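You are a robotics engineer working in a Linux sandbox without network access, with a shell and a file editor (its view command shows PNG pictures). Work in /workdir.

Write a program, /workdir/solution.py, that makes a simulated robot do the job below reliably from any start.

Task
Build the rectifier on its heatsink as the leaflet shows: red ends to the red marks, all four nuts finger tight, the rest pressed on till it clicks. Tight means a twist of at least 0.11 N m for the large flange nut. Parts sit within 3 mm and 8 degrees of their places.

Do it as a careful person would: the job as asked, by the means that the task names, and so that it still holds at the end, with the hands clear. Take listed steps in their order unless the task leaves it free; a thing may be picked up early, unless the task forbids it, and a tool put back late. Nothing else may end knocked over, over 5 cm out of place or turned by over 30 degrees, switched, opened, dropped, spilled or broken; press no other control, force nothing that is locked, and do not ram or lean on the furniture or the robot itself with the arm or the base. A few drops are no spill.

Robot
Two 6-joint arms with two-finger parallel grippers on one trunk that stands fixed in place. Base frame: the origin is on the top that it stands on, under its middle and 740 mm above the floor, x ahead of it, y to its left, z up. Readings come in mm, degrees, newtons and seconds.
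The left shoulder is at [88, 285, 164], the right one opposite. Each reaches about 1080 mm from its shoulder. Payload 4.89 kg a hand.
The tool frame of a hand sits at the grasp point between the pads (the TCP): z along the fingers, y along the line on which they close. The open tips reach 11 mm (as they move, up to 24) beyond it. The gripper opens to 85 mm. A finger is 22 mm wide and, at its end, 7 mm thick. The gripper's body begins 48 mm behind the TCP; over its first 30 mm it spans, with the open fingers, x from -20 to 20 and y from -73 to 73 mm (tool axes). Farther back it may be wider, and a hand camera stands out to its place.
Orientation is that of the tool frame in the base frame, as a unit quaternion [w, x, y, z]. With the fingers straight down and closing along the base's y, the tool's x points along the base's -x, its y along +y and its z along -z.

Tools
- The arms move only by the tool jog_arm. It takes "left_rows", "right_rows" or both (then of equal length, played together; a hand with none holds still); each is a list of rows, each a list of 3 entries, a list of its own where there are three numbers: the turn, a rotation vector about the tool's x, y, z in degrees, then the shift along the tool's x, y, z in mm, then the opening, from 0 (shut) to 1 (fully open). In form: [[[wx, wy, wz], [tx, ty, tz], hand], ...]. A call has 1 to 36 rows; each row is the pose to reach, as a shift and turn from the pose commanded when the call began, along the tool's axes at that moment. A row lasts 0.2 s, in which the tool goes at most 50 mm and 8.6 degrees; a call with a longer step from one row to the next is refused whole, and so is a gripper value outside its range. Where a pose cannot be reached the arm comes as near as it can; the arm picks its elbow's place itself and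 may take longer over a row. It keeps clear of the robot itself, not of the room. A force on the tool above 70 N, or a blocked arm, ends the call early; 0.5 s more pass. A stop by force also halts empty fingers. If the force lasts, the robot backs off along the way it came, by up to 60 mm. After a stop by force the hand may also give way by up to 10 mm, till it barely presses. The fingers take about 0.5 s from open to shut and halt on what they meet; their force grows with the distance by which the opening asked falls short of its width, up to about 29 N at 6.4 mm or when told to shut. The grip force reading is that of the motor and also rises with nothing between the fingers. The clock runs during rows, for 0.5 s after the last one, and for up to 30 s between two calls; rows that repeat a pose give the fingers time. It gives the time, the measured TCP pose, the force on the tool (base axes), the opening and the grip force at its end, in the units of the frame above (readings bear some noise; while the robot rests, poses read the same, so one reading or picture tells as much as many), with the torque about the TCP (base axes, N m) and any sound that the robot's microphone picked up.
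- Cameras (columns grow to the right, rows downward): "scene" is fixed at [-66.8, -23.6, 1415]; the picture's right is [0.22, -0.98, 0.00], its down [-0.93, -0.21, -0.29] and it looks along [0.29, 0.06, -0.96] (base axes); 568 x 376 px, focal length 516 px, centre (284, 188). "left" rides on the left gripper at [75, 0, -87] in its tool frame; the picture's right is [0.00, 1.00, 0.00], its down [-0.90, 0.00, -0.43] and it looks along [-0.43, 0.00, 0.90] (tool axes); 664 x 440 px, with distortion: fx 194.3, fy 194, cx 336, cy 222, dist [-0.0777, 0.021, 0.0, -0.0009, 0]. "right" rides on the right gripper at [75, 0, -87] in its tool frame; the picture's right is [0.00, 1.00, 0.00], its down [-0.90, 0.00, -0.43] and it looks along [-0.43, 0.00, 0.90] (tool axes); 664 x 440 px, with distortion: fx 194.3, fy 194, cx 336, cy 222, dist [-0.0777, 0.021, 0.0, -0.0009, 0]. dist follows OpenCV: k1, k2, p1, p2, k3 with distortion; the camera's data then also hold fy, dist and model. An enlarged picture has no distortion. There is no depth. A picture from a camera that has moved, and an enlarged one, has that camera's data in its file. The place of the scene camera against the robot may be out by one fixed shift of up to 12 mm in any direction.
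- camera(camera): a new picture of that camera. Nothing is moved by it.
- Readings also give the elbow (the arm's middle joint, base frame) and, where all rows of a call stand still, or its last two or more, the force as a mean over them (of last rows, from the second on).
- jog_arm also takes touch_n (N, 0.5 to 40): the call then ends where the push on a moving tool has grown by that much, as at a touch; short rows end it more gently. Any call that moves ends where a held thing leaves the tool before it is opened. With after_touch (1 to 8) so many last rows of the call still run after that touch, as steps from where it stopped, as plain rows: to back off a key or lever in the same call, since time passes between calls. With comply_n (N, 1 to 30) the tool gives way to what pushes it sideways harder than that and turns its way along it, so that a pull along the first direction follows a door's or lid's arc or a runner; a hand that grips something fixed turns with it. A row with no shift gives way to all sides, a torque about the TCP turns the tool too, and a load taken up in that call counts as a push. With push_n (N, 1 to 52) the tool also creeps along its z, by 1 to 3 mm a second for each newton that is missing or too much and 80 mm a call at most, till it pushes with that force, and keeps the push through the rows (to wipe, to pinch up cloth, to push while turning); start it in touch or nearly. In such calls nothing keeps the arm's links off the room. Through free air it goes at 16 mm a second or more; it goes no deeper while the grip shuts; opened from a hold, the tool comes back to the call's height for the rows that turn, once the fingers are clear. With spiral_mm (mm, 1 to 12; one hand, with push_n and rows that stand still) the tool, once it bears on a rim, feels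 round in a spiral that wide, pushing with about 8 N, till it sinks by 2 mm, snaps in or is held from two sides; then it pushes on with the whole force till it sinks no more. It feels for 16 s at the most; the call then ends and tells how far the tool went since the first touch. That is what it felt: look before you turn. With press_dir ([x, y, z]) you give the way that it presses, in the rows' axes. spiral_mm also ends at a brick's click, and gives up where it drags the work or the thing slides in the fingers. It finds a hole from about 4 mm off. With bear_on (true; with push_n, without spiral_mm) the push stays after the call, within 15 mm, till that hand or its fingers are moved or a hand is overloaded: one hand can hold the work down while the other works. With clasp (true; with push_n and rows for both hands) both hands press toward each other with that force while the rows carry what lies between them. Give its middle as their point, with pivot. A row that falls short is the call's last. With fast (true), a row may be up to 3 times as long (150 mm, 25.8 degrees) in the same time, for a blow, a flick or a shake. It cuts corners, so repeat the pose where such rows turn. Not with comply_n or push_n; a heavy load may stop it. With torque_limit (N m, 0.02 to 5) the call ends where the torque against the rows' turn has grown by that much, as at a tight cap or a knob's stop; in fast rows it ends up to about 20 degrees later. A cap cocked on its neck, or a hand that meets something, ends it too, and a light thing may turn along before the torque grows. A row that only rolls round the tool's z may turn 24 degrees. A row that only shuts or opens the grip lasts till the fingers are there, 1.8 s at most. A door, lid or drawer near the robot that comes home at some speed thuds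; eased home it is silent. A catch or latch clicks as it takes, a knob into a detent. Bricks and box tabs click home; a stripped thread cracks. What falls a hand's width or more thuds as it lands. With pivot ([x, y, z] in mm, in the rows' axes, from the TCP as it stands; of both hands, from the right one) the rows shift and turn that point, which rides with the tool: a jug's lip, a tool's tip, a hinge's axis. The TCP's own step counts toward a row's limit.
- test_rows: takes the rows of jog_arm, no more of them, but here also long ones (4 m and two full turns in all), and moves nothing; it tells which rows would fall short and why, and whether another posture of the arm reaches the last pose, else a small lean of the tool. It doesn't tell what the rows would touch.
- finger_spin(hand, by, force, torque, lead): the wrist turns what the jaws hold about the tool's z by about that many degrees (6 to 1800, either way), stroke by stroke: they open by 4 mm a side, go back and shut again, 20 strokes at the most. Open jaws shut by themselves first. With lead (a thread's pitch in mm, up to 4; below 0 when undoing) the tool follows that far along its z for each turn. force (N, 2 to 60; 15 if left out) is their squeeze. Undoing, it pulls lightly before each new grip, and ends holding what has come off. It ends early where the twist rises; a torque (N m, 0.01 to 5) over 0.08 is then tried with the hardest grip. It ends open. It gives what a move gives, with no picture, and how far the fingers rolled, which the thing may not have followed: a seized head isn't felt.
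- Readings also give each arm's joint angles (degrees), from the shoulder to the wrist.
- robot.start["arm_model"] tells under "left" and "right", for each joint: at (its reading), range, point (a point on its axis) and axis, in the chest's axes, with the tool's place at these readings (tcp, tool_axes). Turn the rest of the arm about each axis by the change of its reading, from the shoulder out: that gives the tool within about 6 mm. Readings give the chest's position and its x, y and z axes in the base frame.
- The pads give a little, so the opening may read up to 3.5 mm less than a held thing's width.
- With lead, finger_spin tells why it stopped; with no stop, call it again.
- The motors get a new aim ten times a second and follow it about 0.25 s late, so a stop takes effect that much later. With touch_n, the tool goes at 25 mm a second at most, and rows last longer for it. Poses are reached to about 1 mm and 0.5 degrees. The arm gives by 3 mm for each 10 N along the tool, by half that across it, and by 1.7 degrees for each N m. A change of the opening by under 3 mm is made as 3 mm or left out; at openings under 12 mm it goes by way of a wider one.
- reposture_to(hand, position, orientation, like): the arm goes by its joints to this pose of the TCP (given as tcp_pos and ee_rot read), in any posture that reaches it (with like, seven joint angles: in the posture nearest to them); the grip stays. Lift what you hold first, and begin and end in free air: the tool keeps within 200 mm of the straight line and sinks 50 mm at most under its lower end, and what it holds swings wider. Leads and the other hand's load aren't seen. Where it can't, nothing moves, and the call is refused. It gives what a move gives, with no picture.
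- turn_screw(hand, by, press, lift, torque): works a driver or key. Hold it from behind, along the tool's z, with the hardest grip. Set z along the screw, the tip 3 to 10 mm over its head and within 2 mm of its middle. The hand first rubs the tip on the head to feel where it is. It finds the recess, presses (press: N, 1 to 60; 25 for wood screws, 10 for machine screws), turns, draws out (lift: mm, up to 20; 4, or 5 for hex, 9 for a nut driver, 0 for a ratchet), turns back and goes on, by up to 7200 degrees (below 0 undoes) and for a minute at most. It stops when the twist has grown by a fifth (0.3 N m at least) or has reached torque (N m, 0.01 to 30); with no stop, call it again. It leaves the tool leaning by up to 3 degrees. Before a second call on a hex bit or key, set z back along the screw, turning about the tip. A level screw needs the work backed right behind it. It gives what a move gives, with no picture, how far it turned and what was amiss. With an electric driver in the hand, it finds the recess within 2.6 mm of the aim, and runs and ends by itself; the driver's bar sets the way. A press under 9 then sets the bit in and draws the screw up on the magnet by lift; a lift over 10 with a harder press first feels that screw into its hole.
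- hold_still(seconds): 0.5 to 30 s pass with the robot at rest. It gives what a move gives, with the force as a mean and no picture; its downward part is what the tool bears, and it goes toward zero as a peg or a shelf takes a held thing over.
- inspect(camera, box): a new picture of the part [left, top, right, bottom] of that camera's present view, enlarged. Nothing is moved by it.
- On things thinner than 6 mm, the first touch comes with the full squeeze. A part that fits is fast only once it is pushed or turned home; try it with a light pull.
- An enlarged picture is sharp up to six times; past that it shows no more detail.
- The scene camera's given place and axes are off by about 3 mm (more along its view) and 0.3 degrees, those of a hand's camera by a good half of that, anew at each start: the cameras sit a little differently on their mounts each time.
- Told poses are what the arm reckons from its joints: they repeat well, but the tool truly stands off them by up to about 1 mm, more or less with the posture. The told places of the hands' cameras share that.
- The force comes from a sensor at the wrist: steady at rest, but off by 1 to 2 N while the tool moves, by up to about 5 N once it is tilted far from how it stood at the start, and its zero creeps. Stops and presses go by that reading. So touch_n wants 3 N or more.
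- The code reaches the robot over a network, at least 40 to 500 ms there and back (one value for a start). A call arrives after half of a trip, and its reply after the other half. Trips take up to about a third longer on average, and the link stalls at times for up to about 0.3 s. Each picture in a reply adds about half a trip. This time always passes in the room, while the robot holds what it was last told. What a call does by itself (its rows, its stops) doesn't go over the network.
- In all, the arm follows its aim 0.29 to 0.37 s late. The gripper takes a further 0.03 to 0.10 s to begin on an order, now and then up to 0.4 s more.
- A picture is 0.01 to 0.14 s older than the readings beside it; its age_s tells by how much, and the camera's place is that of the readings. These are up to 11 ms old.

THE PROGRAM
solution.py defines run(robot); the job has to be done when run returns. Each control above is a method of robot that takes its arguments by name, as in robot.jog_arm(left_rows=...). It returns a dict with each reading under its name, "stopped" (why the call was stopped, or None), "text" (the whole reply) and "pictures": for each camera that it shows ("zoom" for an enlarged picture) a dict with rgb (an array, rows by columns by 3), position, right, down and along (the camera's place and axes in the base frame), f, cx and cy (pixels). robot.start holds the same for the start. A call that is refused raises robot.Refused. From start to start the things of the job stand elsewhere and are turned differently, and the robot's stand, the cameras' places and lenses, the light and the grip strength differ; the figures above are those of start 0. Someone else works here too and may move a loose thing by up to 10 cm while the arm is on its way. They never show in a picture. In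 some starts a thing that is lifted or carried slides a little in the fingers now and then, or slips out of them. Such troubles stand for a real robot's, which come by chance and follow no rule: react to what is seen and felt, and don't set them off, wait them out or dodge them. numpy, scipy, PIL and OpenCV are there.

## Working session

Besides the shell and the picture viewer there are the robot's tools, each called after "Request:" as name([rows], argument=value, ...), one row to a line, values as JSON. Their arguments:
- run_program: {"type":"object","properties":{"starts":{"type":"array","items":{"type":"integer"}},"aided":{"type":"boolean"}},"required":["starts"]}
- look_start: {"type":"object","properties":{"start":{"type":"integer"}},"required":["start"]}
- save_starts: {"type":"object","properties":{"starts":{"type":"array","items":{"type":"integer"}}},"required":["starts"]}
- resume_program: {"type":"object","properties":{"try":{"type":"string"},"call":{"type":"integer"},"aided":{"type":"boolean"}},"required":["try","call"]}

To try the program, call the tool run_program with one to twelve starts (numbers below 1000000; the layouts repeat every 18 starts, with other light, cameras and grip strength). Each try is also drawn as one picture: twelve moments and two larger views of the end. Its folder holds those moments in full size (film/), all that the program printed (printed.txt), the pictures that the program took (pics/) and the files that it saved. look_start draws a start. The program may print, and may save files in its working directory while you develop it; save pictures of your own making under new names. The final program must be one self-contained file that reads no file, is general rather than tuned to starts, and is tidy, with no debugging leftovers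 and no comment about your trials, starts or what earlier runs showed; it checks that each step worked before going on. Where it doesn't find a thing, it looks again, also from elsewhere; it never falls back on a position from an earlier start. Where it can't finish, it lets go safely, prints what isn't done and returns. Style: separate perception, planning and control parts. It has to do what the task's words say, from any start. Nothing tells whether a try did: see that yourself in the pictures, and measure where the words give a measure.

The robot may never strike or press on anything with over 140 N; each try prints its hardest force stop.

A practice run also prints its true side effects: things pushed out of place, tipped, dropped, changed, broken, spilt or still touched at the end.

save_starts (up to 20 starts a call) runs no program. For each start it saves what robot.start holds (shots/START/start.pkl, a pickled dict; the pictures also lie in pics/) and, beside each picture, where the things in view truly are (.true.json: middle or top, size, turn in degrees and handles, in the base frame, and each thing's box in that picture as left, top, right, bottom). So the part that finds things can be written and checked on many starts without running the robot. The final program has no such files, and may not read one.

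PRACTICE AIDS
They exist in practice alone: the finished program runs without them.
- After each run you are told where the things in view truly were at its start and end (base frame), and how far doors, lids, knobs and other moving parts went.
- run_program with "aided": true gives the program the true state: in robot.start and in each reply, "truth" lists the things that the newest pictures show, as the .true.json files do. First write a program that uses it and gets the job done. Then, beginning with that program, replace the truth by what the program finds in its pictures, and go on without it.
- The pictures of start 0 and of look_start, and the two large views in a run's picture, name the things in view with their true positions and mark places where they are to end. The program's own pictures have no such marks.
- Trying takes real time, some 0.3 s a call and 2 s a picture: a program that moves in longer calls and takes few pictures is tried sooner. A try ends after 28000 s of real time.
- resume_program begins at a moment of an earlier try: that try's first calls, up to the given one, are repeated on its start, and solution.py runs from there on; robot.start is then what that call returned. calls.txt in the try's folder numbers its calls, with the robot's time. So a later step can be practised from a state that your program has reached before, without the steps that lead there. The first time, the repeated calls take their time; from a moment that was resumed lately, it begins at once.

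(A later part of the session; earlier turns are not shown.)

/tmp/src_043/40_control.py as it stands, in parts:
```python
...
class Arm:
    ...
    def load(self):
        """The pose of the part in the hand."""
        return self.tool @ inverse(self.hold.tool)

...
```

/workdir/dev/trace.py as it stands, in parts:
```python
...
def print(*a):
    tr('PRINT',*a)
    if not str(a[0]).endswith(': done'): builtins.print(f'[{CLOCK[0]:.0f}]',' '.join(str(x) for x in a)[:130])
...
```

```bash
cd /workdir; cat src/40_control.py src/27_measure.py; grep -n "LINK" src/12_parts.py src/34_moves.py
```

```text
# ======================================================================================
# Control: moving the arms and taking pictures
# ======================================================================================

POSE_SCATTER = np.diag(np.square([0.4] * 3 + [0.2] * 3))
SHORTFALL = 4.0


class Arm:
    """One arm with its gripper and camera. The rows of a call count from the commanded pose,
    which is not told, so `aim` estimates it from the rows given and the poses measured."""

    def __init__(self, robot, side):
        self.robot, self.side = robot, side
        self.linkage = Linkage(robot.start["arm_model"][side], np.array(robot.start["chest position"]))
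        self.read(robot.start)
        self.hand = min(1.0, self.width / FULL_OPENING)
        self.forget_aim()
        self.lens = View(robot.start["pictures"][side])
        self.lens_on_tool = inverse(self.tool) @ self.lens.told
        self.mount, self.mount_share, self.calibrations = np.eye(4), 0.0, 0
        self.hold = None

    def read(self, reply):
        self.reply = reply
        w, x, y, z = reply[self.side + "_ee_rot"]
        self.tool = pose(reply[self.side + "_tcp_pos"], Rotation.from_quat([x, y, z, w]).as_matrix())
        self.width = max(0.0, reply[self.side + "_grip_width"])
        self.force = np.array(reply[self.side + "_wrist_force"], float)
        return reply

    def call(self, name, **arguments):
        try:
            return getattr(self.robot, name)(**arguments)
        except self.robot.Refused as refusal:
            self.forget_aim()
            raise Setback(f"{name} was refused: {refusal}") from refusal

    @property
    def holding(self):
        """Whether the shut fingers stand as far apart as the part that they should hold is wide."""
        width = self.hold.grip.width if self.hold else math.inf
        return self.hand == 0 and max(width - 4.5, 0.4 * width) < self.width < width + 3.5

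    @property
    def load(self):
        """The pose of the part in the hand."""
        return self.tool @ inverse(self.hold.tool)

    @property
    def calibrated(self):
        return self.mount_share > 0.8 or self.calibrations > 3

    @property
    def posture(self):
        return self.linkage.posture(self.tool)

    def forget_aim(self):
        self.aim, self.doubt = self.tool.copy(), POSE_SCATTER.copy()

    def _learn_aim(self, target):
        carry = np.eye(6)
        carry[:3, 3:] = np.radians(np.cross(np.eye(3), target[:3, 3] - self.aim[:3, 3]).T)
        doubt = carry @ self.doubt @ carry.T + 0.01 * POSE_SCATTER
        miss = np.r_[self.tool[:3, 3] - target[:3, 3], turn_vector(self.tool[:3, :3] @ target[:3, :3].T)]
        if np.linalg.norm(self.force) > 4.0:
            self.aim, self.doubt = target, doubt
        elif miss @ np.linalg.solve(doubt + POSE_SCATTER, miss) > 40:
            self.forget_aim()
        else:
            gain = doubt @ np.linalg.inv(doubt + POSE_SCATTER)
            self.aim, self.doubt = nudged(target, gain @ miss, target[:3, 3]), doubt - gain @ doubt

    def jog(self, poses, **options):
        """One call through the poses. Tells whether it ran to its end."""
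        steps = [inverse(self.aim) @ target for target in poses]
        rows = [[turn_vector(step).tolist(), step[:3, 3].tolist(), self.hand] for step in steps]
        reply = self.read(self.call("jog_arm", **{self.side + "_rows": rows}, **options))
        if reply["stopped"] or "push_n" in options or "comply_n" in options:
            self.forget_aim()
        else:
            self._learn_aim(poses[-1])
        return not reply["stopped"]

    def follow(self, poses, **options):
        """Goes through the poses in as many calls as it takes. Tells whether all ran."""
        poses = list(poses)
        while poses:
            count = 1
            while count < min(36, len(poses)) and gap(self.aim, poses[count])[1] < 150:
                count += 1
            if not self.jog(poses[:count], **options):
                return False
            if count < len(poses) and gap(self.tool, poses[count])[0] > 48:
                return False
            poses = poses[count:]
        return True

    def slide(self, target, step=30.0, **options):
        """Goes straight to a pose."""
        distance, angle = gap(self.aim, target)
        count = max(1, math.ceil(max(distance / step, angle / 7.5)))
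        swing = turn_vector(self.aim[:3, :3].T @ target[:3, :3])
        return self.follow([pose(self.aim[:3, 3] + share * (target[:3, 3] - self.aim[:3, 3]),
                                 self.aim[:3, :3] @ turn(share * swing))
                            for share in np.arange(1, count + 1) / count], **options)

    def move(self, target, step=30.0):
        """Goes straight to a pose through what should be free air."""
        self._arrive(self.slide(target, step), target)

    def travel(self, poses):
        self._arrive(self.follow(poses), poses[-1])

    def _arrive(self, ran, target):
        if ran and SHORTFALL < max(gap(self.tool, target)) < 25:
            self.forget_aim()
            ran = self.slide(target, 15.0)
        self._check(ran, target)

    def _check(self, ran, target):
        if self.hold and not self.holding:
            raise Setback("the part has left the fingers")
        if not ran:
            raise Setback(f"the {self.side} arm was stopped: {self.reply['stopped']}", 2)
        if max(gap(self.tool, target)) > SHORTFALL:
            raise Setback(f"the {self.side} arm fell short of its pose", 2)

    def feel(self, target, force=4.0, step=3.0):
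        """Goes gently toward a pose. Tells whether it touched something on the way."""
        touched = not self.slide(target, step, touch_n=force)
        self._check(True, self.tool if touched else target)
        return touched

    def press(self, force, rows=4, **options):
        """Pushes along the fingers where the tool stands. Tells whether something clicked."""
        self.jog([self.aim] * rows, push_n=force, **options)
        return bool(re.search(r"heard:.*(snap|click)", self.reply["text"]))

    def twist(self, angle, pivot, force):
        """Turns the tool clockwise about the vertical through a point, and pushes meanwhile."""
        self.jog([nudged(self.aim, np.r_[0, 0, 0, -Z * part], pivot) for part in np.arange(7.5, angle + 1, 7.5)],
                 push_n=force)

    def spin(self, angle, torque):
        """Turns a nut with the fingers. Gives how far they rolled, and why they stopped early."""
        reply = self.read(self.call("finger_spin", hand=self.side, by=angle, force=15, torque=torque,
                                    lead=PITCH))
        self.forget_aim()
        self.hand = min(1.0, self.width / FULL_OPENING)
        rolled = re.search(r"fingers rolled: (-?[\d.]+)", reply["text"])
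        return abs(float(rolled.group(1))) if rolled else 0.0, reply["stopped"]

    def set_opening(self, width):
        """The opening for the rows to come."""
        self.hand = float(np.clip(width / FULL_OPENING, 0, 1))

    def open_to(self, width):
        self.set_opening(width)
        self.jog([self.aim])

    def calibrate(self):
        """Finds how the camera sits on the hand, from the pads at several openings."""
        hand, views = self.hand, []
        for width in (44, 32, 20):
            self.open_to(width)
            self.read(self.call("hold_still", seconds=0.5))
            views.append(self.look_at(apply(self.tool, pads_shape(self.width).hull)))
        fit = fit_mount(views)
        if fit.share > max(self.mount_share, 0.5):
            self.mount, self.mount_share = fit.pose, fit.share
        self.calibrations += 1
        self.open_to(hand * FULL_OPENING)

    def predicted_view(self, tool):
        """The hand's whole picture as it would be with the tool at a pose."""
        view = copy.copy(self.lens)
        view.told, view.mount = tool @ self.lens_on_tool, self.mount
        return view

    def _view(self, picture):
        view = View(picture, self.mount, opening=self.width)
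        view.tool = view.told @ inverse(self.lens_on_tool)
        return view

    def look(self, box=None):
        """A picture of the whole view, or an enlarged one of a box in it."""
        if box is None:
            return self._view(self.call("camera", camera=self.side)["pictures"][self.side])
        return self._view(self.call("inspect", camera=self.side, box=box)["pictures"]["zoom"])

    def look_at(self, points, margin=8.0):
        """An enlarged picture that just takes in the points, with a margin in mm."""
        whole = self.predicted_view(self.tool)
        pixels, size = whole.project(points), np.array([whole.width, whole.height], float)
        low, high = np.clip(pixels.min(0), 0, size), np.clip(pixels.max(0), 0, size)
        extent = high - low + 2 * margin * whole.scale(np.mean(points, 0))
        half = size / 2 * np.clip((extent / size).max(), 1 / 6, 1)
        middle = np.clip((low + high) / 2, half, size - half)
        return self.look([int(round(v)) for v in (*(middle - half), *(middle + half))])


def examine(view, thing, kinds, tumbled, spheres, fixtures):
    """The part of one of these kinds that a close picture shows where a thing is expected, or None."""
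    corners = view.on_level(view.project(thing.hull), 0.0)[:, :2]
    plan = PlanView([view], corners.min(0) - 40, corners.max(0) + 40,
                    max(0.2, (np.ptp(corners, axis=0).max() + 80) / 500))
    finder = Finder(plan, spheres, fixtures)
    found = [finder.refine(thing.kind, thing.pose), *finder.parts(kinds, tumbled)]
    near = [other for other in found if np.linalg.norm(other.middle - thing.middle) < thing.kind.shape.radius + 15]
    best = max(near, key=lambda other: other.quality + 0.04 * (other.pose[2, 2] > 0.9))
    return best if best.quality > LEAST_FIND + 0.05 else None


def fit_lying(view, thing, work):
    """The fit of a loose part whose pose is nearly known; the work may hide some of it."""
    rise, tilt = (1.0, 1.0) if thing.stray or thing.kind.unsteady else (0.3, 0.2)
    information = spread((1.5, 1.5, rise), (tilt, tilt, 2.0 if thing.kind.period or thing.stray else 0.01))
    return fit_pose([view], thing.kind.shape, thing.pose, information,
                    reaches_for(view, thing.middle, 2.5), lambda view: hand_cover(view) + work)


def fit_held(view, kind, held):
    """The fit of a part between the fingers. It may have slid or turned in the plane of the pads."""
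    expected, axes = view.tool @ held, view.tool[:3, :3]
    pivot = apply(view.tool, Z * 18)
    reaches = reaches_for(view, pivot, 2.0)
    steady = fit_pose([view], kind.shape, expected, spread((0.8, 0.5, 0.6), (0.5, 0.7, 0.5), axes),
                      reaches, hand_cover)
    if steady.share > 0.7:
        return steady
    loose, best = spread((3, 0.5, 3), (1, 8, 0.7), axes), steady
    for swing in (0, 12, 24, 36, 48, 60, 75, 90):
        fits = [fit_pose([view], kind.shape, nudged(expected, np.r_[axes @ (x, 0, z), axes[:, 1] * angle], pivot),
                         loose, reaches, hand_cover)
                for x in (0, -4, 4) for z in (0, 4, 9) for angle in {swing, -swing}]
        best = max(best, *fits, key=lambda fit: fit.share)
        if swing and best.share > 0.52:
            break
    return best if best.share > steady.share + 0.1 else steady


def fit_work(view, done, heatsink, covers, distance):
    """The fit of the heatsink with the parts on it, known to within a distance."""
    return fit_pose([view], assembly_shape(done), heatsink,
                    spread((distance / 2, distance / 2, 0.4), (0.1, 0.1, distance / 6)),
                    reaches_for(view, heatsink[:3, 3], distance), lambda view: hand_cover(view) + covers)


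def align(view, bench):
    """Corrects the place of a picture's camera by the work, where enough of that shows in it."""
    fit = fit_work(view, bench.done, bench.heatsink, bench.fitted_nuts(), 4.0)
    if fit.share > 0.35 and fit.count > 500:
        view.mount = inverse(view.told) @ bench.heatsink @ inverse(fit.pose) @ view.camera


def fit_placed(view, kind, place, others):
    """The fit of a part that should sit in its place. A nut may stand higher on its stud, and a
    link may ride on top of one."""
    yaw = {0: 0.01, 60: 20.0}.get(kind.period, 1.5)
    starts = [place]
    if kind is NUT:
        starts = [place @ pose(Z * rise, turn(Z * angle)) for angle in (0, 20, 40) for rise in (0, 3, 6.5)]
    elif kind in (RED_LINK, BLACK_LINK):
        starts += [place @ pose(X * x, turn((0, tilt, angle))) @ pose(-X * x)
                   for x, tilt in zip(LINK_HOLES, (-8, 8)) for angle in (-4, 0, 4)]
    return max((fit_pose([view], kind.shape, start, spread((0.8, 0.8, 1.5), (1, 1, yaw)),
                         reaches_for(view, place[:3, 3], 2.5), lambda view: hand_cover(view) + others)
                for start in starts), key=lambda fit: fit.share)


def rise_over_seat(fit, step, place):
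    """How far the part of a step stands above its seat, or None if it is not in its place."""
    least_share, most_rise = (0.45, 2.5) if step.fastening == "lay" else (0.35, 8.0)
    *miss, rise = apply(fit.pose, step.kind.shape.middle) - apply(place, step.kind.shape.middle)
    upright = angle_between(fit.pose[:3, 2], Z) < 5
    return rise if fit.share > least_share and math.hypot(*miss) < 2.5 and upright and rise < most_rise else None


src/12_parts.py:23:                  for x in LINK_HOLES for z, facing in ((3, 1), (0, -1))], 2.0)
src/12_parts.py:145:LINK_HOLES = (-54.0, 18.0)
src/12_parts.py:146:LINK_GRIPS = (Grip(X, 3.0, (67, 0, 30), 8, 10), Grip(Y, 24.0, (67, 0, 10), 3, 7),
src/12_parts.py:150:LINK_UPS = (Z, unit((0.018, 1, 0)), unit((0.018, -1, 0)), unit((0.28, 0, -1)))
src/12_parts.py:164:BLACK_LINK, RED_LINK = (Kind(sleeve + " sleeved link", link_shape(sleeve), "copper", (200, 0), 360,
src/12_parts.py:165:                             LINK_GRIPS, LINK_UPS, mark=sleeve) for sleeve in ("black", "red"))
src/12_parts.py:176:LINK_REST = Kind("link rest", rest_shape(), "wood", (500, 0), 180)
src/12_parts.py:177:KINDS = (BLACK_LINK, RED_LINK, MODULE, LINK_REST, CAPACITOR, SENSOR, BOOT, SWITCH, NUT)
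src/12_parts.py:187:PAD_TOP, LINK_THICKNESS, COLLAR_TOP, STUD_TOP, PITCH = 25.8, 3.0, 18.0, 36.5, 1.25
src/12_parts.py:200:ON_TAB, NUT_SEAT = pose((67, 0, COLLAR_TOP)), PAD_TOP + LINK_THICKNESS
src/12_parts.py:205:         Step("red link", RED_LINK, RED_PLACE, "lay", STUD_TOP - PAD_TOP),
src/12_parts.py:206:         Step("black link", BLACK_LINK, BLACK_PLACE, "lay", STUD_TOP - PAD_TOP),
src/34_moves.py:243:        slack, least_gap = (BOLD_SLACK * TO_LINKS, 0.0) if bold else (0.0, LEAST_GAP)
```

```bash
cd /workdir; cat dev/res.py dev/trace.py | cut -c1-200; sed -n 140,152p src/12_parts.py; sed -n 8,30p src/12_parts.py
```

```text
"""build solution.py for resuming: run start call [hookfile]"""
import sys,pickle,subprocess,glob
run,start,call=int(sys.argv[1]),sys.argv[2],int(sys.argv[3])
st=pickle.load(open(glob.glob(f'/workdir/runs/{run:03d}_start{start}*/states.pkl')[0],'rb'))[call]; st['call']=call
open('/workdir/dev/_resume.py','w').write(f'RESUME={pickle.dumps(st)!r}\n')
subprocess.run(['python3','/workdir/dev/build.py','/workdir/dev/trace.py','/workdir/dev/_resume.py']+sys.argv[4:])
# ---- development tracing
import pickle, time, traceback, builtins
np.set_printoptions(precision=2,suppress=True,linewidth=200)
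LOG=[]; TRUTH=[None]; TRACE=open('trace.txt','w'); CLOCK=[0.0]
T0=[time.time()]
class Watchdog(Exception): pass
def tr(*a):
    if time.time()-T0[0]>3000: T0[0]+=600; raise Watchdog('real time is up')
    TRACE.write(f'[{CLOCK[0]:6.1f}] '+' '.join(str(x) for x in a)+'\n'); TRACE.flush()
def print(*a):
    tr('PRINT',*a)
    if not str(a[0]).endswith(': done'): builtins.print(f'[{CLOCK[0]:.0f}]',' '.join(str(x) for x in a)[:130])
def f2(a): return np.round(np.asarray(a,float),2).tolist()
def vid(view): return getattr(view,'number',None)
_view=Arm._view
def _v(self,picture):
    v=_view(self,picture); v.number=len(LOG)
    LOG.append(dict(tag='',arm=self.side,clock=CLOCK[0],view=dict(jpg=cv2.imencode('.jpg',v.rgb[...,::-1],[1,96,cv2.IMWRITE_JPEG_SAMPLING_FACTOR,cv2.IMWRITE_JPEG_SAMPLING_FACTOR_444])[1],told=v.told,f
    return v
Arm._view=_v
_call=Arm.call; NCALL=[0]
def _c(self,name,**a):
    r=_call(self,name,**a); NCALL[0]+=1
    if 'clock' in r: CLOCK[0]=r['clock']
    TRUTH[0]=r.get('truth')
    if name not in ('camera','inspect'):
        extra=[l[:160] for l in r['text'].split('\n') if l.strip() and not l.startswith(('clock','left_','right_','chest')) and 'joints allow' not in l and 'head pan' not in l and not (r['stopped'] an
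        opts={k:v for k,v in a.items() if 'rows' not in k and k!='hand'}
        if opts or extra or r['stopped'] or VERBOSE:
            s=self.side; tr(f'  #{NCALL[0]}',name,s[0],len(a.get(s+'_rows',[])),opts,r[s+'_tcp_pos'],'F',r[s+'_wrist_force'],'w',r[s+'_grip_width'],(r['stopped'] or '')[:90],*extra)
    return r
Arm.call=_c; VERBOSE=False
def kname(x): return x.name if isinstance(x,Kind) else ('T',x.kind.name,x.pose.copy(),x.quality) if isinstance(x,Thing) else x
def note(view,name,**d):
    e=LOG[view.number]; e['tag']+=name+' '; e['calls'].append((name,d))
def diff(a,b,shape,axes=np.eye(3)): return f2(axes.T@(apply(a,shape.middle)-apply(b,shape.middle))),f2(axes.T@turn_vector(a[:3,:3]@b[:3,:3].T))
def wrapf(name,after):
    f=globals()[name]
    def g(*a,**k):
        r=f(*a,**k); after(r,*a,**k); return r
    globals()[name]=g
wrapf('fit_mount',lambda r,vs:([note(v,'pads') for v in vs],tr(' mount',vid(vs[0]),f2(r.pose[:3,3]),f2(turn_vector(r.pose)),round(r.share,2))))
wrapf('examine',lambda r,v,t,ks,tu,sp,fx:(note(v,'examine',kind=t.kind.name,start=t.pose.copy(),pose=r.pose if r else None,spheres=sp.astype('f4')),tr(' examine',vid(v),t.kind.name,f2(t.middle),r and 
wrapf('find_stray',lambda r,ss:([note(s.view,'stray',kind=s.kind.name,H=s.bench.heatsink,done=s.bench.done,pose=r and r.pose,spheres=s.spheres.astype('f4'),spot=s.spot,reach=s.reach) for s in ss],tr('
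_si=Search.__init__
def _s(self,view,spheres,bench,kind,spot,reach): _si(self,view,spheres,bench,kind,spot,reach); self.spheres,self.spot,self.reach=spheres,spot,reach
Search.__init__=_s
wrapf('fit_lying',lambda r,v,t,w:(note(v,'lying',kind=t.kind.name,start=t.pose.copy(),pose=r.pose),tr(' lying',vid(v),round(r.share,2),diff(r.pose,t.pose,t.kind.shape))))
wrapf('fit_held',lambda r,v,k,h:(note(v,'held',kind=k.name,start=v.tool@h,pose=r.pose),tr(' held',vid(v),round(r.share,2),diff(r.pose,v.tool@h,k.shape,v.tool[:3,:3]))))
wrapf('fit_work',lambda r,v,d,H,c,dist:(note(v,'work',done=d,start=H,pose=r.pose),tr(' work',vid(v),round(r.share,2),r.count,diff(r.pose,H,HEATSINK),f2(r.pose[:3,3]))))
wrapf('fit_placed',lambda r,v,k,p,o:(note(v,'placed',kind=k.name,start=p,pose=r.pose),tr(' placed',vid(v),round(r.share,2),diff(r.pose,p,k.shape))))
def wrapm(cls,name,before=None,after=None):
    f=getattr(cls,name)
    def g(self,*a,**k):
        if before: before(self,*a,**k)
        r=f(self,*a,**k)
        if after: after(self,r,*a,**k)
        return r
    setattr(cls,name,g)
def things(b): return ' '.join(f"{t.kind.name.split()[0 if 'sleeved' in t.kind.name else -1][:4]}{t.quality:.2f}@{t.middle[0]:.0f},{t.middle[1]:.0f}"+(f't{angle_between(t.pose[:3,2],Z):.0f}' if t.pose
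def _plan(self,r,low,high,tiles):
    first=len(LOG)-1-len(tiles); LOG[first]['tag']+='plan '; LOG[first]['calls'].append(('plan',dict(low=low,high=high,n=1+len(tiles),spheres=self.crew.spheres().astype('f4'),H=self.bench and self.ben
    tr('plan view',first,self.arm.side,f2(self.arm.tool[:3,3]),round(heading(-self.arm.tool[:3,0])),low.round(),high.round(),len(tiles))
wrapm(Job,'plan_view',after=_plan)
wrapm(Job,'take_in',after=lambda s,r,*a:tr(' known',things(s.bench),'leaflet',s.bench.leaflet is not None and f2(s.bench.leaflet[:2,3]),'unseen',round(((s.bench.looks<=0)*s.bench.odds).sum()/s.bench.o
wrapm(Job,'choose',after=lambda s,r,t,st:tr('move',st.name,r[0].kind.name,f2(r[0].middle),r[1].side,'park',r[1].parking,'grip',r[0].kind.grips.index(r[1].hold.grip),'open',r[1].opening,'cost',round(r[
STATES={}
if 'BoldPlanner' in globals(): wrapm(BoldPlanner,'_best_move',after=lambda s,r,t,*a,**k:type(s) is BoldPlanner and r and not r.final and builtins.print(f'[{CLOCK[0]:.0f}] bold',t.kind.name,t.middle[:2
def _state(s,step):
    b=s.bench; STATES[NCALL[0]]=dict(H=b.heatsink,leaflet=b.leaflet,done=b.done,looks=b.looks.copy(),loose=[(t.kind.name,t.pose,t.quality,t.stray) for t in b.loose],lost={k.name:v for k,v in b.lost.it
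    tr(f'== attempt {step.name} after call {NCALL[0]}')
wrapm(Job,'attempt',before=_state)
RESUME=None; HOOK=None
def run(robot):
    try:
        if RESUME:
            if 'left' not in robot.start.get('pictures',{}) or 'right' not in robot.start['pictures']:
                robot.start['pictures']={c:robot.camera(camera=c)['pictures'][c] for c in ('left','right')}; NCALL[0]+=2
            st=pickle.loads(RESUME); NCALL[0]+=st['call']; job=Job(robot); b=job.bench=Bench(st['H']); K={k.name:k for k in KINDS}
            b.leaflet=st['leaflet']; b.leaflet_finder.best=lambda:st['leaflet']; b.done=st['done']; b.looks[:]=st['looks']; b.loose=[Thing(K[k],*r) for k,*r in st['loose']]; b.lost={K[k]:v for k,v in 
            for k,(m,c) in st['mounts'].items(): job.crew.arms[k].mount,job.crew.arms[k].mount_share=m,0.9*c
            job.crew.arm=job.crew.arms[st['side']]; job.crew.parking=st['parking']; job.planner()
            job.find_heatsink=job.survey=lambda:True
        else: job=Job(robot)
        if HOOK: HOOK(job)
        else: job.run()
    except Exception:
        tr(traceback.format_exc()); builtins.print(traceback.format_exc()[-700:])
    finally:
        pickle.dump(LOG,open('log.pkl','wb')); pickle.dump(STATES,open('states.pkl','wb'))
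        """Turns about the vertical that differ for a lie: the larger the part, the more of them."""
        span = (self.period or 1) if abs(up[2]) > 0.99 else 360
        return np.arange(0, span, min(15, fineness / self.shape.radius))


LINK_HOLES = (-54.0, 18.0)
LINK_GRIPS = (Grip(X, 3.0, (67, 0, 30), 8, 10), Grip(Y, 24.0, (67, 0, 10), 3, 7),
              Grip(Z, 3.0, (0, 0, 1.5), 7, 8),
              *(Grip(Y, 20.0, (x, 0, 1.0), 6, 2.5, 0.85) for x in (14, -8, 34, -22)),
              *(Grip(Z, 3.0, (x, 0, 1.5), 7, 8) for x in (30, -30)))
LINK_UPS = (Z, unit((0.018, 1, 0)), unit((0.018, -1, 0)), unit((0.28, 0, -1)))
BOX_UPS = (Z, X, Y, -Z)

                   turned([(4, 25.8), (4, 34.6), (3.05, 36.5)], "brass", 0, side * 20, 16),
                   block((side * 16.5, side * 17.05), (-16.2, 24.2), (8.5, 21), None)]
        holes.append(Mark(circle(2.85, 0, side * 41, 16), 5, depth=5))
    return Shape(solids, holes, 2.0)


def link_shape(sleeve):
    tab = [(67 + x * thick, y * wide, z) for x in (-1, 1) for y in (-1, 1)
           for thick, wide, z in ((1.5, 10, 18), (1.5, 10, 40.3), (0.3, 8.6, 42.3))]
    return Shape([block((-70, 45), (-10, 10), (0, 3), "copper"),
                  block((45, 63.5), (-10.4, 10.4), (0.4, 3.2), sleeve),
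                  block((63.5, 70.5), (-12, 12), (0.4, 18), sleeve, 1.0),
                  block((44, 68.5), (-10, 10), (0, 0.3), "copper", drawn=False),
                  Solid(tab, "copper")],
                 [Mark(circle(4.55, x, 0, 20), z, "hole", 3, facing)
                  for x in LINK_HOLES for z, facing in ((3, 1), (0, -1))], 2.0)


def capacitor_shape():
    foot = [(x * (7 - cut), y * (15.5 - cut), z) for x in (-1, 1) for y in (-1, 1)
            for cut, z in ((1.0, 0), (0, 1.3), (0, 9))]
    return Shape([Solid(foot, "yellow"), block((-7, 7), (-15.5, 15.5), (7, 25.8), "yellow", 2.0)],
                 spacing=1.2)
```

```bash
cd /workdir; ls runs/044_start212/pics | grep png | tr '\n' ' '; echo; sed -n 128,185p runs/044_start212/calls.txt | tr '\n' ';'; cat runs/044_start212/pics/$(ls runs/044_start212/pics | grep json | sed -n 40p)
```

```text
000_left.png 000_right.png 000_scene.png 009_zoom.png 012_zoom.png 016_zoom.png 018_right.png 019_zoom.png 020_zoom.png 021_zoom.png 022_zoom.png 023_zoom.png 024_zoom.png 027_zoom.png 029_zoom.png 035_zoom.png 038_zoom.png 039_zoom.png 041_zoom.png 054_zoom.png 057_zoom.png 061_zoom.png 063_zoom.png 067_zoom.png 073_zoom.png 076_zoom.png 077_zoom.png 079_zoom.png 087_zoom.png 090_zoom.png 096_zoom.png 099_zoom.png 100_zoom.png 102_zoom.png 110_zoom.png 113_zoom.png 118_zoom.png 121_zoom.png 122_zoom.png 124_zoom.png 134_zoom.png 136_zoom.png 142_zoom.png 144_zoom.png 145_zoom.png 147_zoom.png 151_zoom.png 159_zoom.png 161_zoom.png 167_zoom.png 169_zoom.png 170_zoom.png 172_zoom.png 178_zoom.png 180_zoom.png 182_zoom.png 188_zoom.png 190_zoom.png 191_zoom.png 193_zoom.png 199_zoom.png 201_zoom.png 203_zoom.png 209_zoom.png 211_zoom.png 212_zoom.png 214_zoom.png 227_zoom.png 230_zoom.png 235_zoom.png 237_zoom.png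 238_zoom.png 240_zoom.png 253_zoom.png 256_zoom.png 261_zoom.png 263_zoom.png 264_zoom.png 266_zoom.png 278_zoom.png 281_zoom.png 286_zoom.png 288_zoom.png 289_zoom.png 291_zoom.png 303_zoom.png 305_zoom.png 310_zoom.png 312_zoom.png 313_zoom.png 315_zoom.png 322_zoom.png 324_zoom.png 329_zoom.png 331_zoom.png 332_zoom.png 335_zoom.png 
128 198.6 s jog_arm;129 201.3 s jog_arm;130 205.5 s jog_arm;131 207.3 s jog_arm;132 208.8 s jog_arm;133 213.1 s jog_arm;134 213.2 s inspect;135 216.6 s jog_arm;136 216.8 s inspect;137 218.0 s jog_arm;138 219.8 s jog_arm;139 221.1 s jog_arm;140 222.5 s jog_arm;141 222.7 s inspect;142 225.7 s jog_arm;143 225.9 s inspect;144 226.6 s inspect;145 227.8 s jog_arm;146 228.0 s inspect;147 229.5 s jog_arm;148 232.2 s jog_arm;149 233.5 s jog_arm;150 234.7 s jog_arm;151 234.9 s inspect;152 239.9 s jog_arm;153 240.1 s inspect;154 242.4 s jog_arm;155 242.6 s inspect;156 244.0 s jog_arm;157 246.2 s jog_arm;158 247.5 s jog_arm;159 248.9 s jog_arm;160 249.1 s inspect;161 253.9 s jog_arm;162 254.2 s inspect;163 255.0 s inspect;164 256.8 s jog_arm;165 257.0 s inspect;166 258.6 s jog_arm;167 261.6 s jog_arm;168 262.9 s jog_arm;169 264.3 s jog_arm;170 264.5 s inspect;171 268.7 s jog_arm;172 268.9 s inspect;173 270.5 s jog_arm;174 270.7 s inspect;175 272.1 s jog_arm;176 273.7 s jog_arm;177 275.0 s jog_arm;178 276.4 s jog_arm;179 276.6 s inspect;180 280.0 s jog_arm;181 280.2 s inspect;182 281.1 s inspect;183 283.1 s jog_arm;184 283.3 s inspect;185 285.0 s jog_arm;{"position": [313.5, -87.8, 179.2], "right": [0.8684, 0.4958, 0.0005], "down": [0.4482, -0.7853, 0.4271], "along": [0.2122, -0.3706, -0.9043], "f": 883.1, "cx": 333.8, "cy": 101.2, "age_s": 0.11}
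```

```bash
cd /workdir; cat > /tmp/m2.py <<'EOF'
import glob,sys,cv2,numpy as np,json
d=f'/workdir/runs/{sys.argv[1]}/pics'; a,b=int(sys.argv[2]),int(sys.argv[3])
tiles=[]
for f in sorted(glob.glob(d+'/*_zoom.png')):
    n=int(f.split('/')[-1][:3])
    if not a<=n<=b: continue
    im=cv2.resize(cv2.imread(f),(480,318),interpolation=cv2.INTER_AREA)
    j=json.load(open(f[:-3]+'json'))
    cv2.putText(im,f"{n} {np.round(j['position']).astype(int).tolist()}",(5,22),0,0.6,(0,255,255),2); tiles.append(im)
while len(tiles)%4: tiles.append(np.zeros_like(tiles[0]))
cv2.imwrite('/workdir/v/seq.png',np.vstack([np.hstack(tiles[i:i+4]) for i in range(0,len(tiles),4)]))
EOF
python3 /tmp/m2.py 044_start212 130 172
```

```text
(no output)
```

View /workdir/v/seq.png

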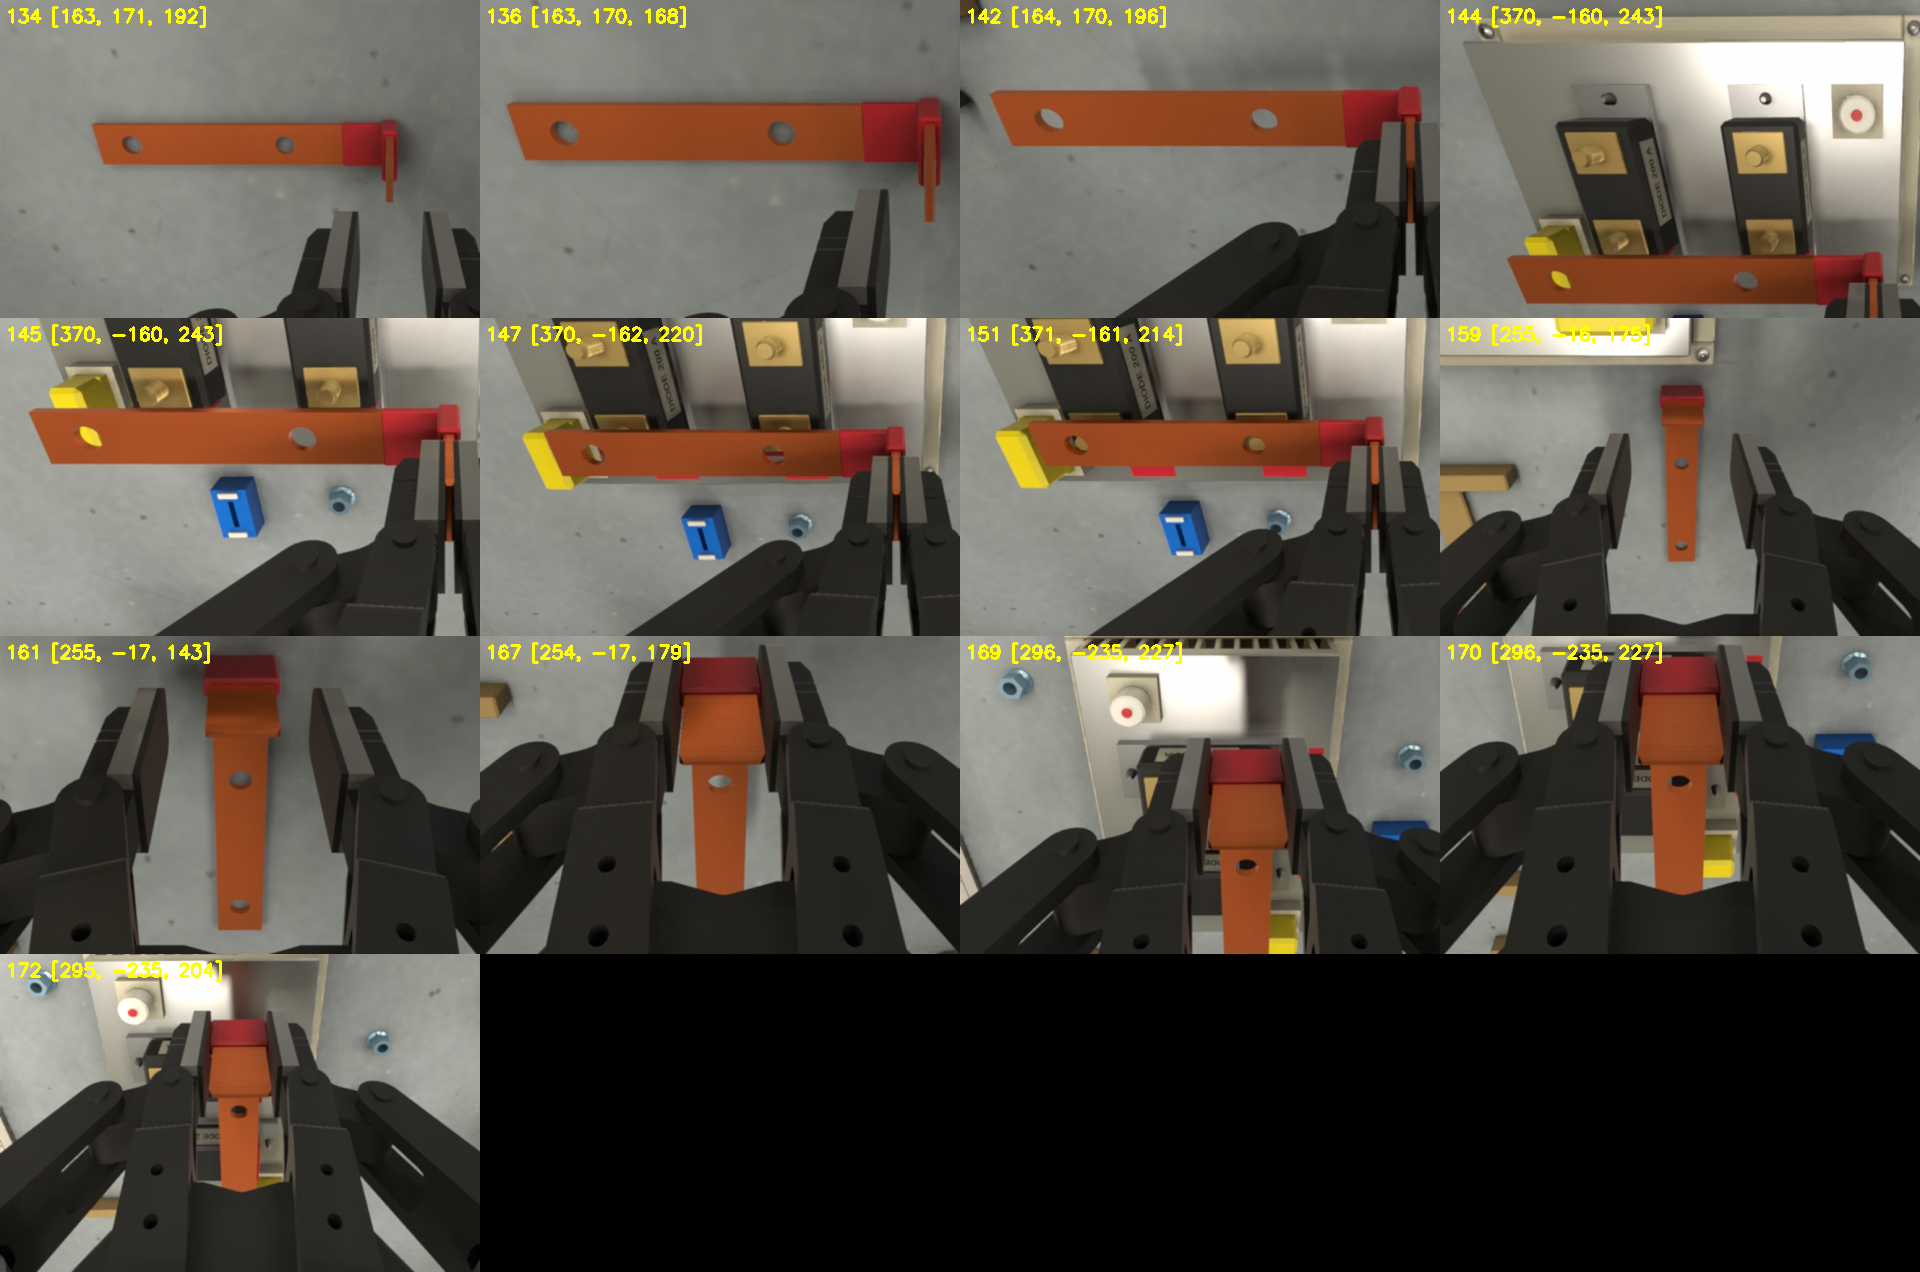

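```bash
cd /workdir; cat > /tmp/m3.py <<'EOF'
import glob,json,numpy as np,sys
for s in sys.argv[1:]:
    d=f'/workdir/runs/{s}/pics'
    print(s,' '.join(f"{f.split('/')[-1][:3]}:{','.join(str(int(round(v))) for v in json.load(open(f))['position'])}" for f in sorted(glob.glob(d+'/*_zoom.json')) if 125<int(f.split('/')[-1][:3])<275))
EOF
python3 /tmp/m3.py 044_start210 044_start218; sed -n 60,130p src/34_moves.py; sed -n 195,302p src/34_moves.py
```

```text
044_start210 133:89,188,178 137:89,187,148 143:89,187,182 145:389,162,215 146:389,162,215 148:389,161,180 157:225,93,182 159:226,94,150 165:226,95,180 167:278,278,214 168:278,278,214 171:280,277,184 179:382,58,181 182:377,58,145 188:377,59,185 190:285,84,220 191:285,84,220 193:286,84,180 201:383,119,202 203:384,120,178 209:383,121,209 212:370,41,244 213:370,41,244 215:369,41,226 221:369,41,268 225:276,278,204 227:278,278,179 232:280,280,204 234:410,210,254 235:410,210,254 238:409,212,220 241:410,211,215 250:280,-148,191 252:281,-149,168 258:280,-150,196 260:261,210,256 261:261,210,256 263:259,210,219 266:258,210,215 274:240,-147,192
044_start218 126:315,136,179 135:510,44,182 137:512,43,150 143:512,44,181 145:278,178,214 146:278,178,214 148:278,178,183 157:493,6,181 159:493,6,145 164:493,6,185 167:285,-16,220 168:285,-16,220 170:285,-15,180 179:274,274,192 182:272,274,168 187:272,274,196 189:220,-60,244 190:220,-60,244 192:220,-63,220 196:219,-64,216 203:240,-282,191 206:241,-282,168 211:241,-282,196 213:221,-62,242 214:221,-62,242 216:221,-63,219 222:221,-63,264 224:405,178,191 226:406,179,168 231:405,180,196 235:410,112,260 236:410,112,260 238:409,112,225 244:410,113,269 246:197,-263,174 249:203,-264,138 254:203,-264,179 257:230,-49,242 258:230,-49,242 260:230,-48,204 273:240,187,175
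class Move:
    """One arm takes a thing in a hold and brings it to a goal, while the other is parked."""

    def __init__(self, side, parking, hold, opening, goal, cost, final):
        self.side, self.parking, self.hold, self.opening = side, parking, hold, opening
        self.goal, self.cost, self.final = goal, cost, final


class Planner:
    """Chooses arms, holds and spots. `active` is the side that is out, `posture` its posture."""

    greatest_lean, slant_step = 52.0, 15

    def __init__(self, bench, linkages, active, posture):
        self.bench, self.linkages, self.active, self.posture = bench, linkages, active, posture
        self.room = known_room(bench)
        self.parked = {(side, k): np.vstack(linkages[other_side(side)].spheres(parking))
                       for side in linkages for k, parking in enumerate(PARKING)}

    def direct(self, thing, step):
        """The move that takes a thing straight to its place, or None."""
        return self._best_move(thing, self._places(step), step)

    def righting(self, thing):
        """A move that leaves a tumbled thing upright, or else on its side, or None."""
        kind, up = thing.kind, thing.pose[2, :3]
        for lie in sorted(kind.ups, key=lambda lie: -lie[2]):
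            if lie[2] > up[2] + 0.5 and angle_between(lie, up) < 125:
                move = self._best_move(thing, self._spots(thing, release_up(kind, lie, up)))
                if move:
                    return move
        return None

    def relay(self, thing, step):
        """A move that rights a thing, or sets it down where it can be righted or taken to its place."""
        lie = nearest_lie(thing.kind, thing.pose)
        follow = functools.partial(self.direct, step=step) if lie is Z else self.righting
        return self.righting(thing) or self._best_move(thing, self._spots(thing, lie), follow=follow)

    def clear_away(self, thing):
        """A neighbour of a thing that can't be taken, and a move that takes it out of the way."""
        neighbours = [(shape_gap(thing.kind.shape, thing.pose, kind.shape, other.pose, 60), other)
                      for kind in KINDS if kind.grips for other in self.bench.known(kind) if other is not thing]
        for distance, other in sorted(neighbours, key=lambda pair: pair[0]):
            move = distance < 60 and self._best_move(other, self._spots(other, nearest_lie(other.kind, other.pose)))
            if move:
                return other, move
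        return None, None

    def unload(self, side, parking, hold, where):
        """The pose on the bench in which to let go of a part that is held at a pose: at rest on a
        free spot if that can be done, else there as it hangs, else straight below."""
        thing, obstacles = Thing(hold.kind, where), self.bench.obstacles()
        for up in (nearest_lie(hold.kind, where), -hold.tool[:3, 2]):
            for _, goal in sorted(self._spots(thing, up, 0), key=lambda goal: goal[0] + gap(goal[1], where)[1] / 40):
                if self._station(side, parking, hold, goal, obstacles)[0] < math.inf:
                    return goal
        return shifted(where, -Z * thing.hull[:, 2].min())

    def working_pose(self, side, parking, step, height, opening):
        """The best pose with the finger tips at a height over the place of a step."""
        grip, place = Grip(X, opening, (0, 0, 0), 0, 0), self.bench.place(step)
        options = []
        for yaw in range(0, 360, 180 if step.kind is SENSOR else 30):
            tool = pose((0, 0, height + tip_reach(opening)), pointing_down(yaw + 90))
            cost, _ = self._station(side, parking, Hold(step.kind, grip, tool), place, self.bench.obstacles(), (0,))
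            roll = self.linkages[side].posture(place @ tool)[5] if cost < math.inf else 0
            options.append((cost, abs(roll), yaw, place @ tool))
        cost, *_, tool = min(options)
        if cost == math.inf:
            raise Setback("there is no room to work on it")
        best, least = {}, 1.8 if step else -2.0
        for hold in candidates:
            shift = round((hold.tool[:3, 3] - hold.grip.middle) @ hold.tool[:3, 0])
            if shift not in best and hold.tip_height(start) > 1.8 and hold.tip_height(goal) > least:
                best[shift] = hold
        return [hold for shift, hold in best.items() if not (shift and step and step.kind.round)]

    def _options(self, thing, goals, step):
        """(least cost, side, orientation of the hold, number of the goal), cheapest first."""
        kind, options = thing.kind, []
        for (rank, grip), sign in itertools.product(enumerate(kind.grips), (1, -1)):
            for slant in (0,) if step else range(-180, 180, self.slant_step):
                rotation = grip_rotation(grip, sign, slant)
                orientation = (kind, grip, sign, slant)
                starts = self._rough_costs(thing.pose, grip, rotation, True)
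                for number, (cost, goal) in enumerate(goals if starts else ()):
                    ends = self._rough_costs(goal, grip, rotation, False)
                    options += [(cost + starts[side] + ends[side] + (rank // 6 if kind.round else rank),
                                 side, orientation, number) for side in starts if side in ends]
        return sorted(options, key=lambda option: option[0])

    def _rough_costs(self, where, grip, rotation, first):
        """For the arms that can reach a grip: the cost of leaning, of rolling and of getting there."""
        rotation = where[:3, :3] @ rotation
        if -rotation[2, 2] < math.cos(math.radians(self.greatest_lean)) or abs(rotation[2, 1]) > 0.72:
            return {}
        lean = angle_between(rotation[:, 2], -Z)
        tool = pose(apply(where, grip.middle) - 18 * rotation[:, 2], rotation)
        costs = {}
        for side, linkage in self.linkages.items():
            posture = linkage.posture(tool)
            if linkage.allows(posture):
                costs[side] = lean / 8 + (posture[5] / 130) ** 2
                if first:
                    costs[side] += abs(posture[5] - self.posture[5]) / 150 if side == self.active else 2.0
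                    costs[side] += 3 * max(0.0, -rotation[2, 0])
        return costs

    def _candidates(self, orientation, where, obstacles):
        return holds(*orientation)

    def _take(self, side, parking, hold, where, obstacles):
        return self._station(side, parking, hold, where, obstacles)

    def _station(self, side, parking, hold, where, obstacles, plays=PLAYS, step=None, bold=False):
        """The cost of taking or leaving a part at a pose (inf where that can't be done), and the
        opening to do it with: the part's width and the greatest play that there is room for.
        If `bold`, the hand may come nearer to the arms' links and to other things."""
        slack, least_gap = (BOLD_SLACK * TO_LINKS, 0.0) if bold else (0.0, LEAST_GAP)
        tool, linkage = where @ hold.tool, self.linkages[side]
        empty = Space(linkage, self.room, self.parked[side, parking])
        loaded = Space(linkage, self.room, self.parked[side, parking], hold.load)
        posture = linkage.posture(tool)
        gaps = empty.gaps(posture, False)
        room = (gaps + slack).min()
        if room > LEAST_ROOM:
            lifted = loaded.lifted(tool, 40) if bold else loaded.hover(tool, Z, 40)
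            room = min(room, empty.clearance(linkage.posture(empty.hover(tool, -tool[:3, 2], 60)), False),
                       (loaded.gaps(linkage.posture(lifted), False) + slack).min())
        mishaps = self.bench.mishaps_near(side, tool)
        if room <= LEAST_ROOM or mishaps > 1:
            return math.inf, None
        cost = 5 * ramp(room, 22, LEAST_ROOM) ** 2 + 5 * mishaps + max(0.0, LEAST_ROOM - gaps.min())
        if step and step.fastening == "screw":
            sweep = min(empty.clearance(np.r_[posture[:5], roll * linkage.mirror[1]], False) for roll in SPIN_ROLLS)
            cost += 12 * ramp(sweep, 20, -10)
        options = [(math.inf, None)]
        for rank, play in enumerate(plays):
            opening = min(FULL_OPENING, round(hold.grip.width + play))
            hand = hand_shape(opening)
            nearest = min(apply(tool, hand.hull[hand.hull[:, 2] < -10])[:, 2].min() - 4,
                          *(shape_gap(hand, tool, shape, there, 7.0) for shape, there in obstacles))
            if nearest > least_gap:
                options.append((cost + 0.7 * rank + max(0.0, 6 - nearest) * (not step), opening))
            if nearest > (least_gap if step else 6):
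                break
        return min(options)


class BoldPlanner(Planner):
    """For a part in a tight spot: it tries more and steeper holds with less room round the fingers,
    and leaves it to the robot to stop short where the hand would come too near its links."""

    greatest_lean, slant_step = 62.0, 5

    def _candidates(self, orientation, where, obstacles):
        """Only the holds in which the fingers have room, so that shallow ones get their turn."""
        hand = hand_shape(round(orientation[1].width + PLAYS[-1]))
        return [hold for hold in holds(*orientation)
                if all(shape_gap(hand, where @ hold.tool, *other, 1.0) > 0 for other in obstacles)]

    def _take(self, side, parking, hold, where, obstacles):
        cost, opening = self._station(side, parking, hold, where, obstacles, bold=True)
        if opening:
            tool = where @ hold.tool
            loaded = Space(self.linkages[side], self.room, self.parked[side, parking], hold.load)
            way = unit((loaded.lifted(tool, 40) - tool)[:3, 3])
            lying, *lifted = (min(shape_gap(hold.kind.shape, shifted(where, way * length), *other)
                                  for other in obstacles) for length in (0, 15, 35))
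            if min(lifted) < min(lying, 0) - 1:
                return math.inf, None
        return cost, opening


def other_side(side):
    return "left" if side == "right" else "right"
```

```bash
cd /workdir; cat > /tmp/m4.py <<'EOF'
import cv2,numpy as np,sys
tiles=[]
for a in sys.argv[1:]:
    s,n=a.split(':')
    im=cv2.imread(f'/workdir/runs/{s}/pics/{int(n):03d}_zoom.png')
    cv2.putText(im,a,(5,22),0,0.7,(0,255,255),2); tiles.append(im)
while len(tiles)%3: tiles.append(np.zeros_like(tiles[0]))
cv2.imwrite('/workdir/v/seq.png',np.vstack([np.hstack(tiles[i:i+3]) for i in range(0,len(tiles),3)]))
EOF
python3 /tmp/m4.py 044_start210:238 044_start210:241 044_start210:263 044_start210:266 044_start218:192 044_start218:196 044_start218:216 044_start212:147 044_start212:151; grep -n "def mishaps_near" -A6 src/*.py; grep -n -B3 -A3 "does not go over" runs/040_start205/printed.txt
```

```text
src/28_bench.py:109:    def mishaps_near(self, side, tool):
src/28_bench.py-110-        """How often an arm has already failed at about this pose."""
src/28_bench.py-111-        return sum(side == other and max(np.divide(gap(tool, there), (12, 12))) < 1
src/28_bench.py-112-                   for other, there in self.mishaps)
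src/28_bench.py-113-
src/28_bench.py-114-    def wanted(self):
src/28_bench.py-115-        """How much is to be gained from a look at each cell."""
3-snubber capacitor: done
4-thermal switch: done
5-red link: the part has left the fingers
6:red link: it does not go over the studs
7-red link: the part has left the fingers
8-red link: done
9-black link: done
```

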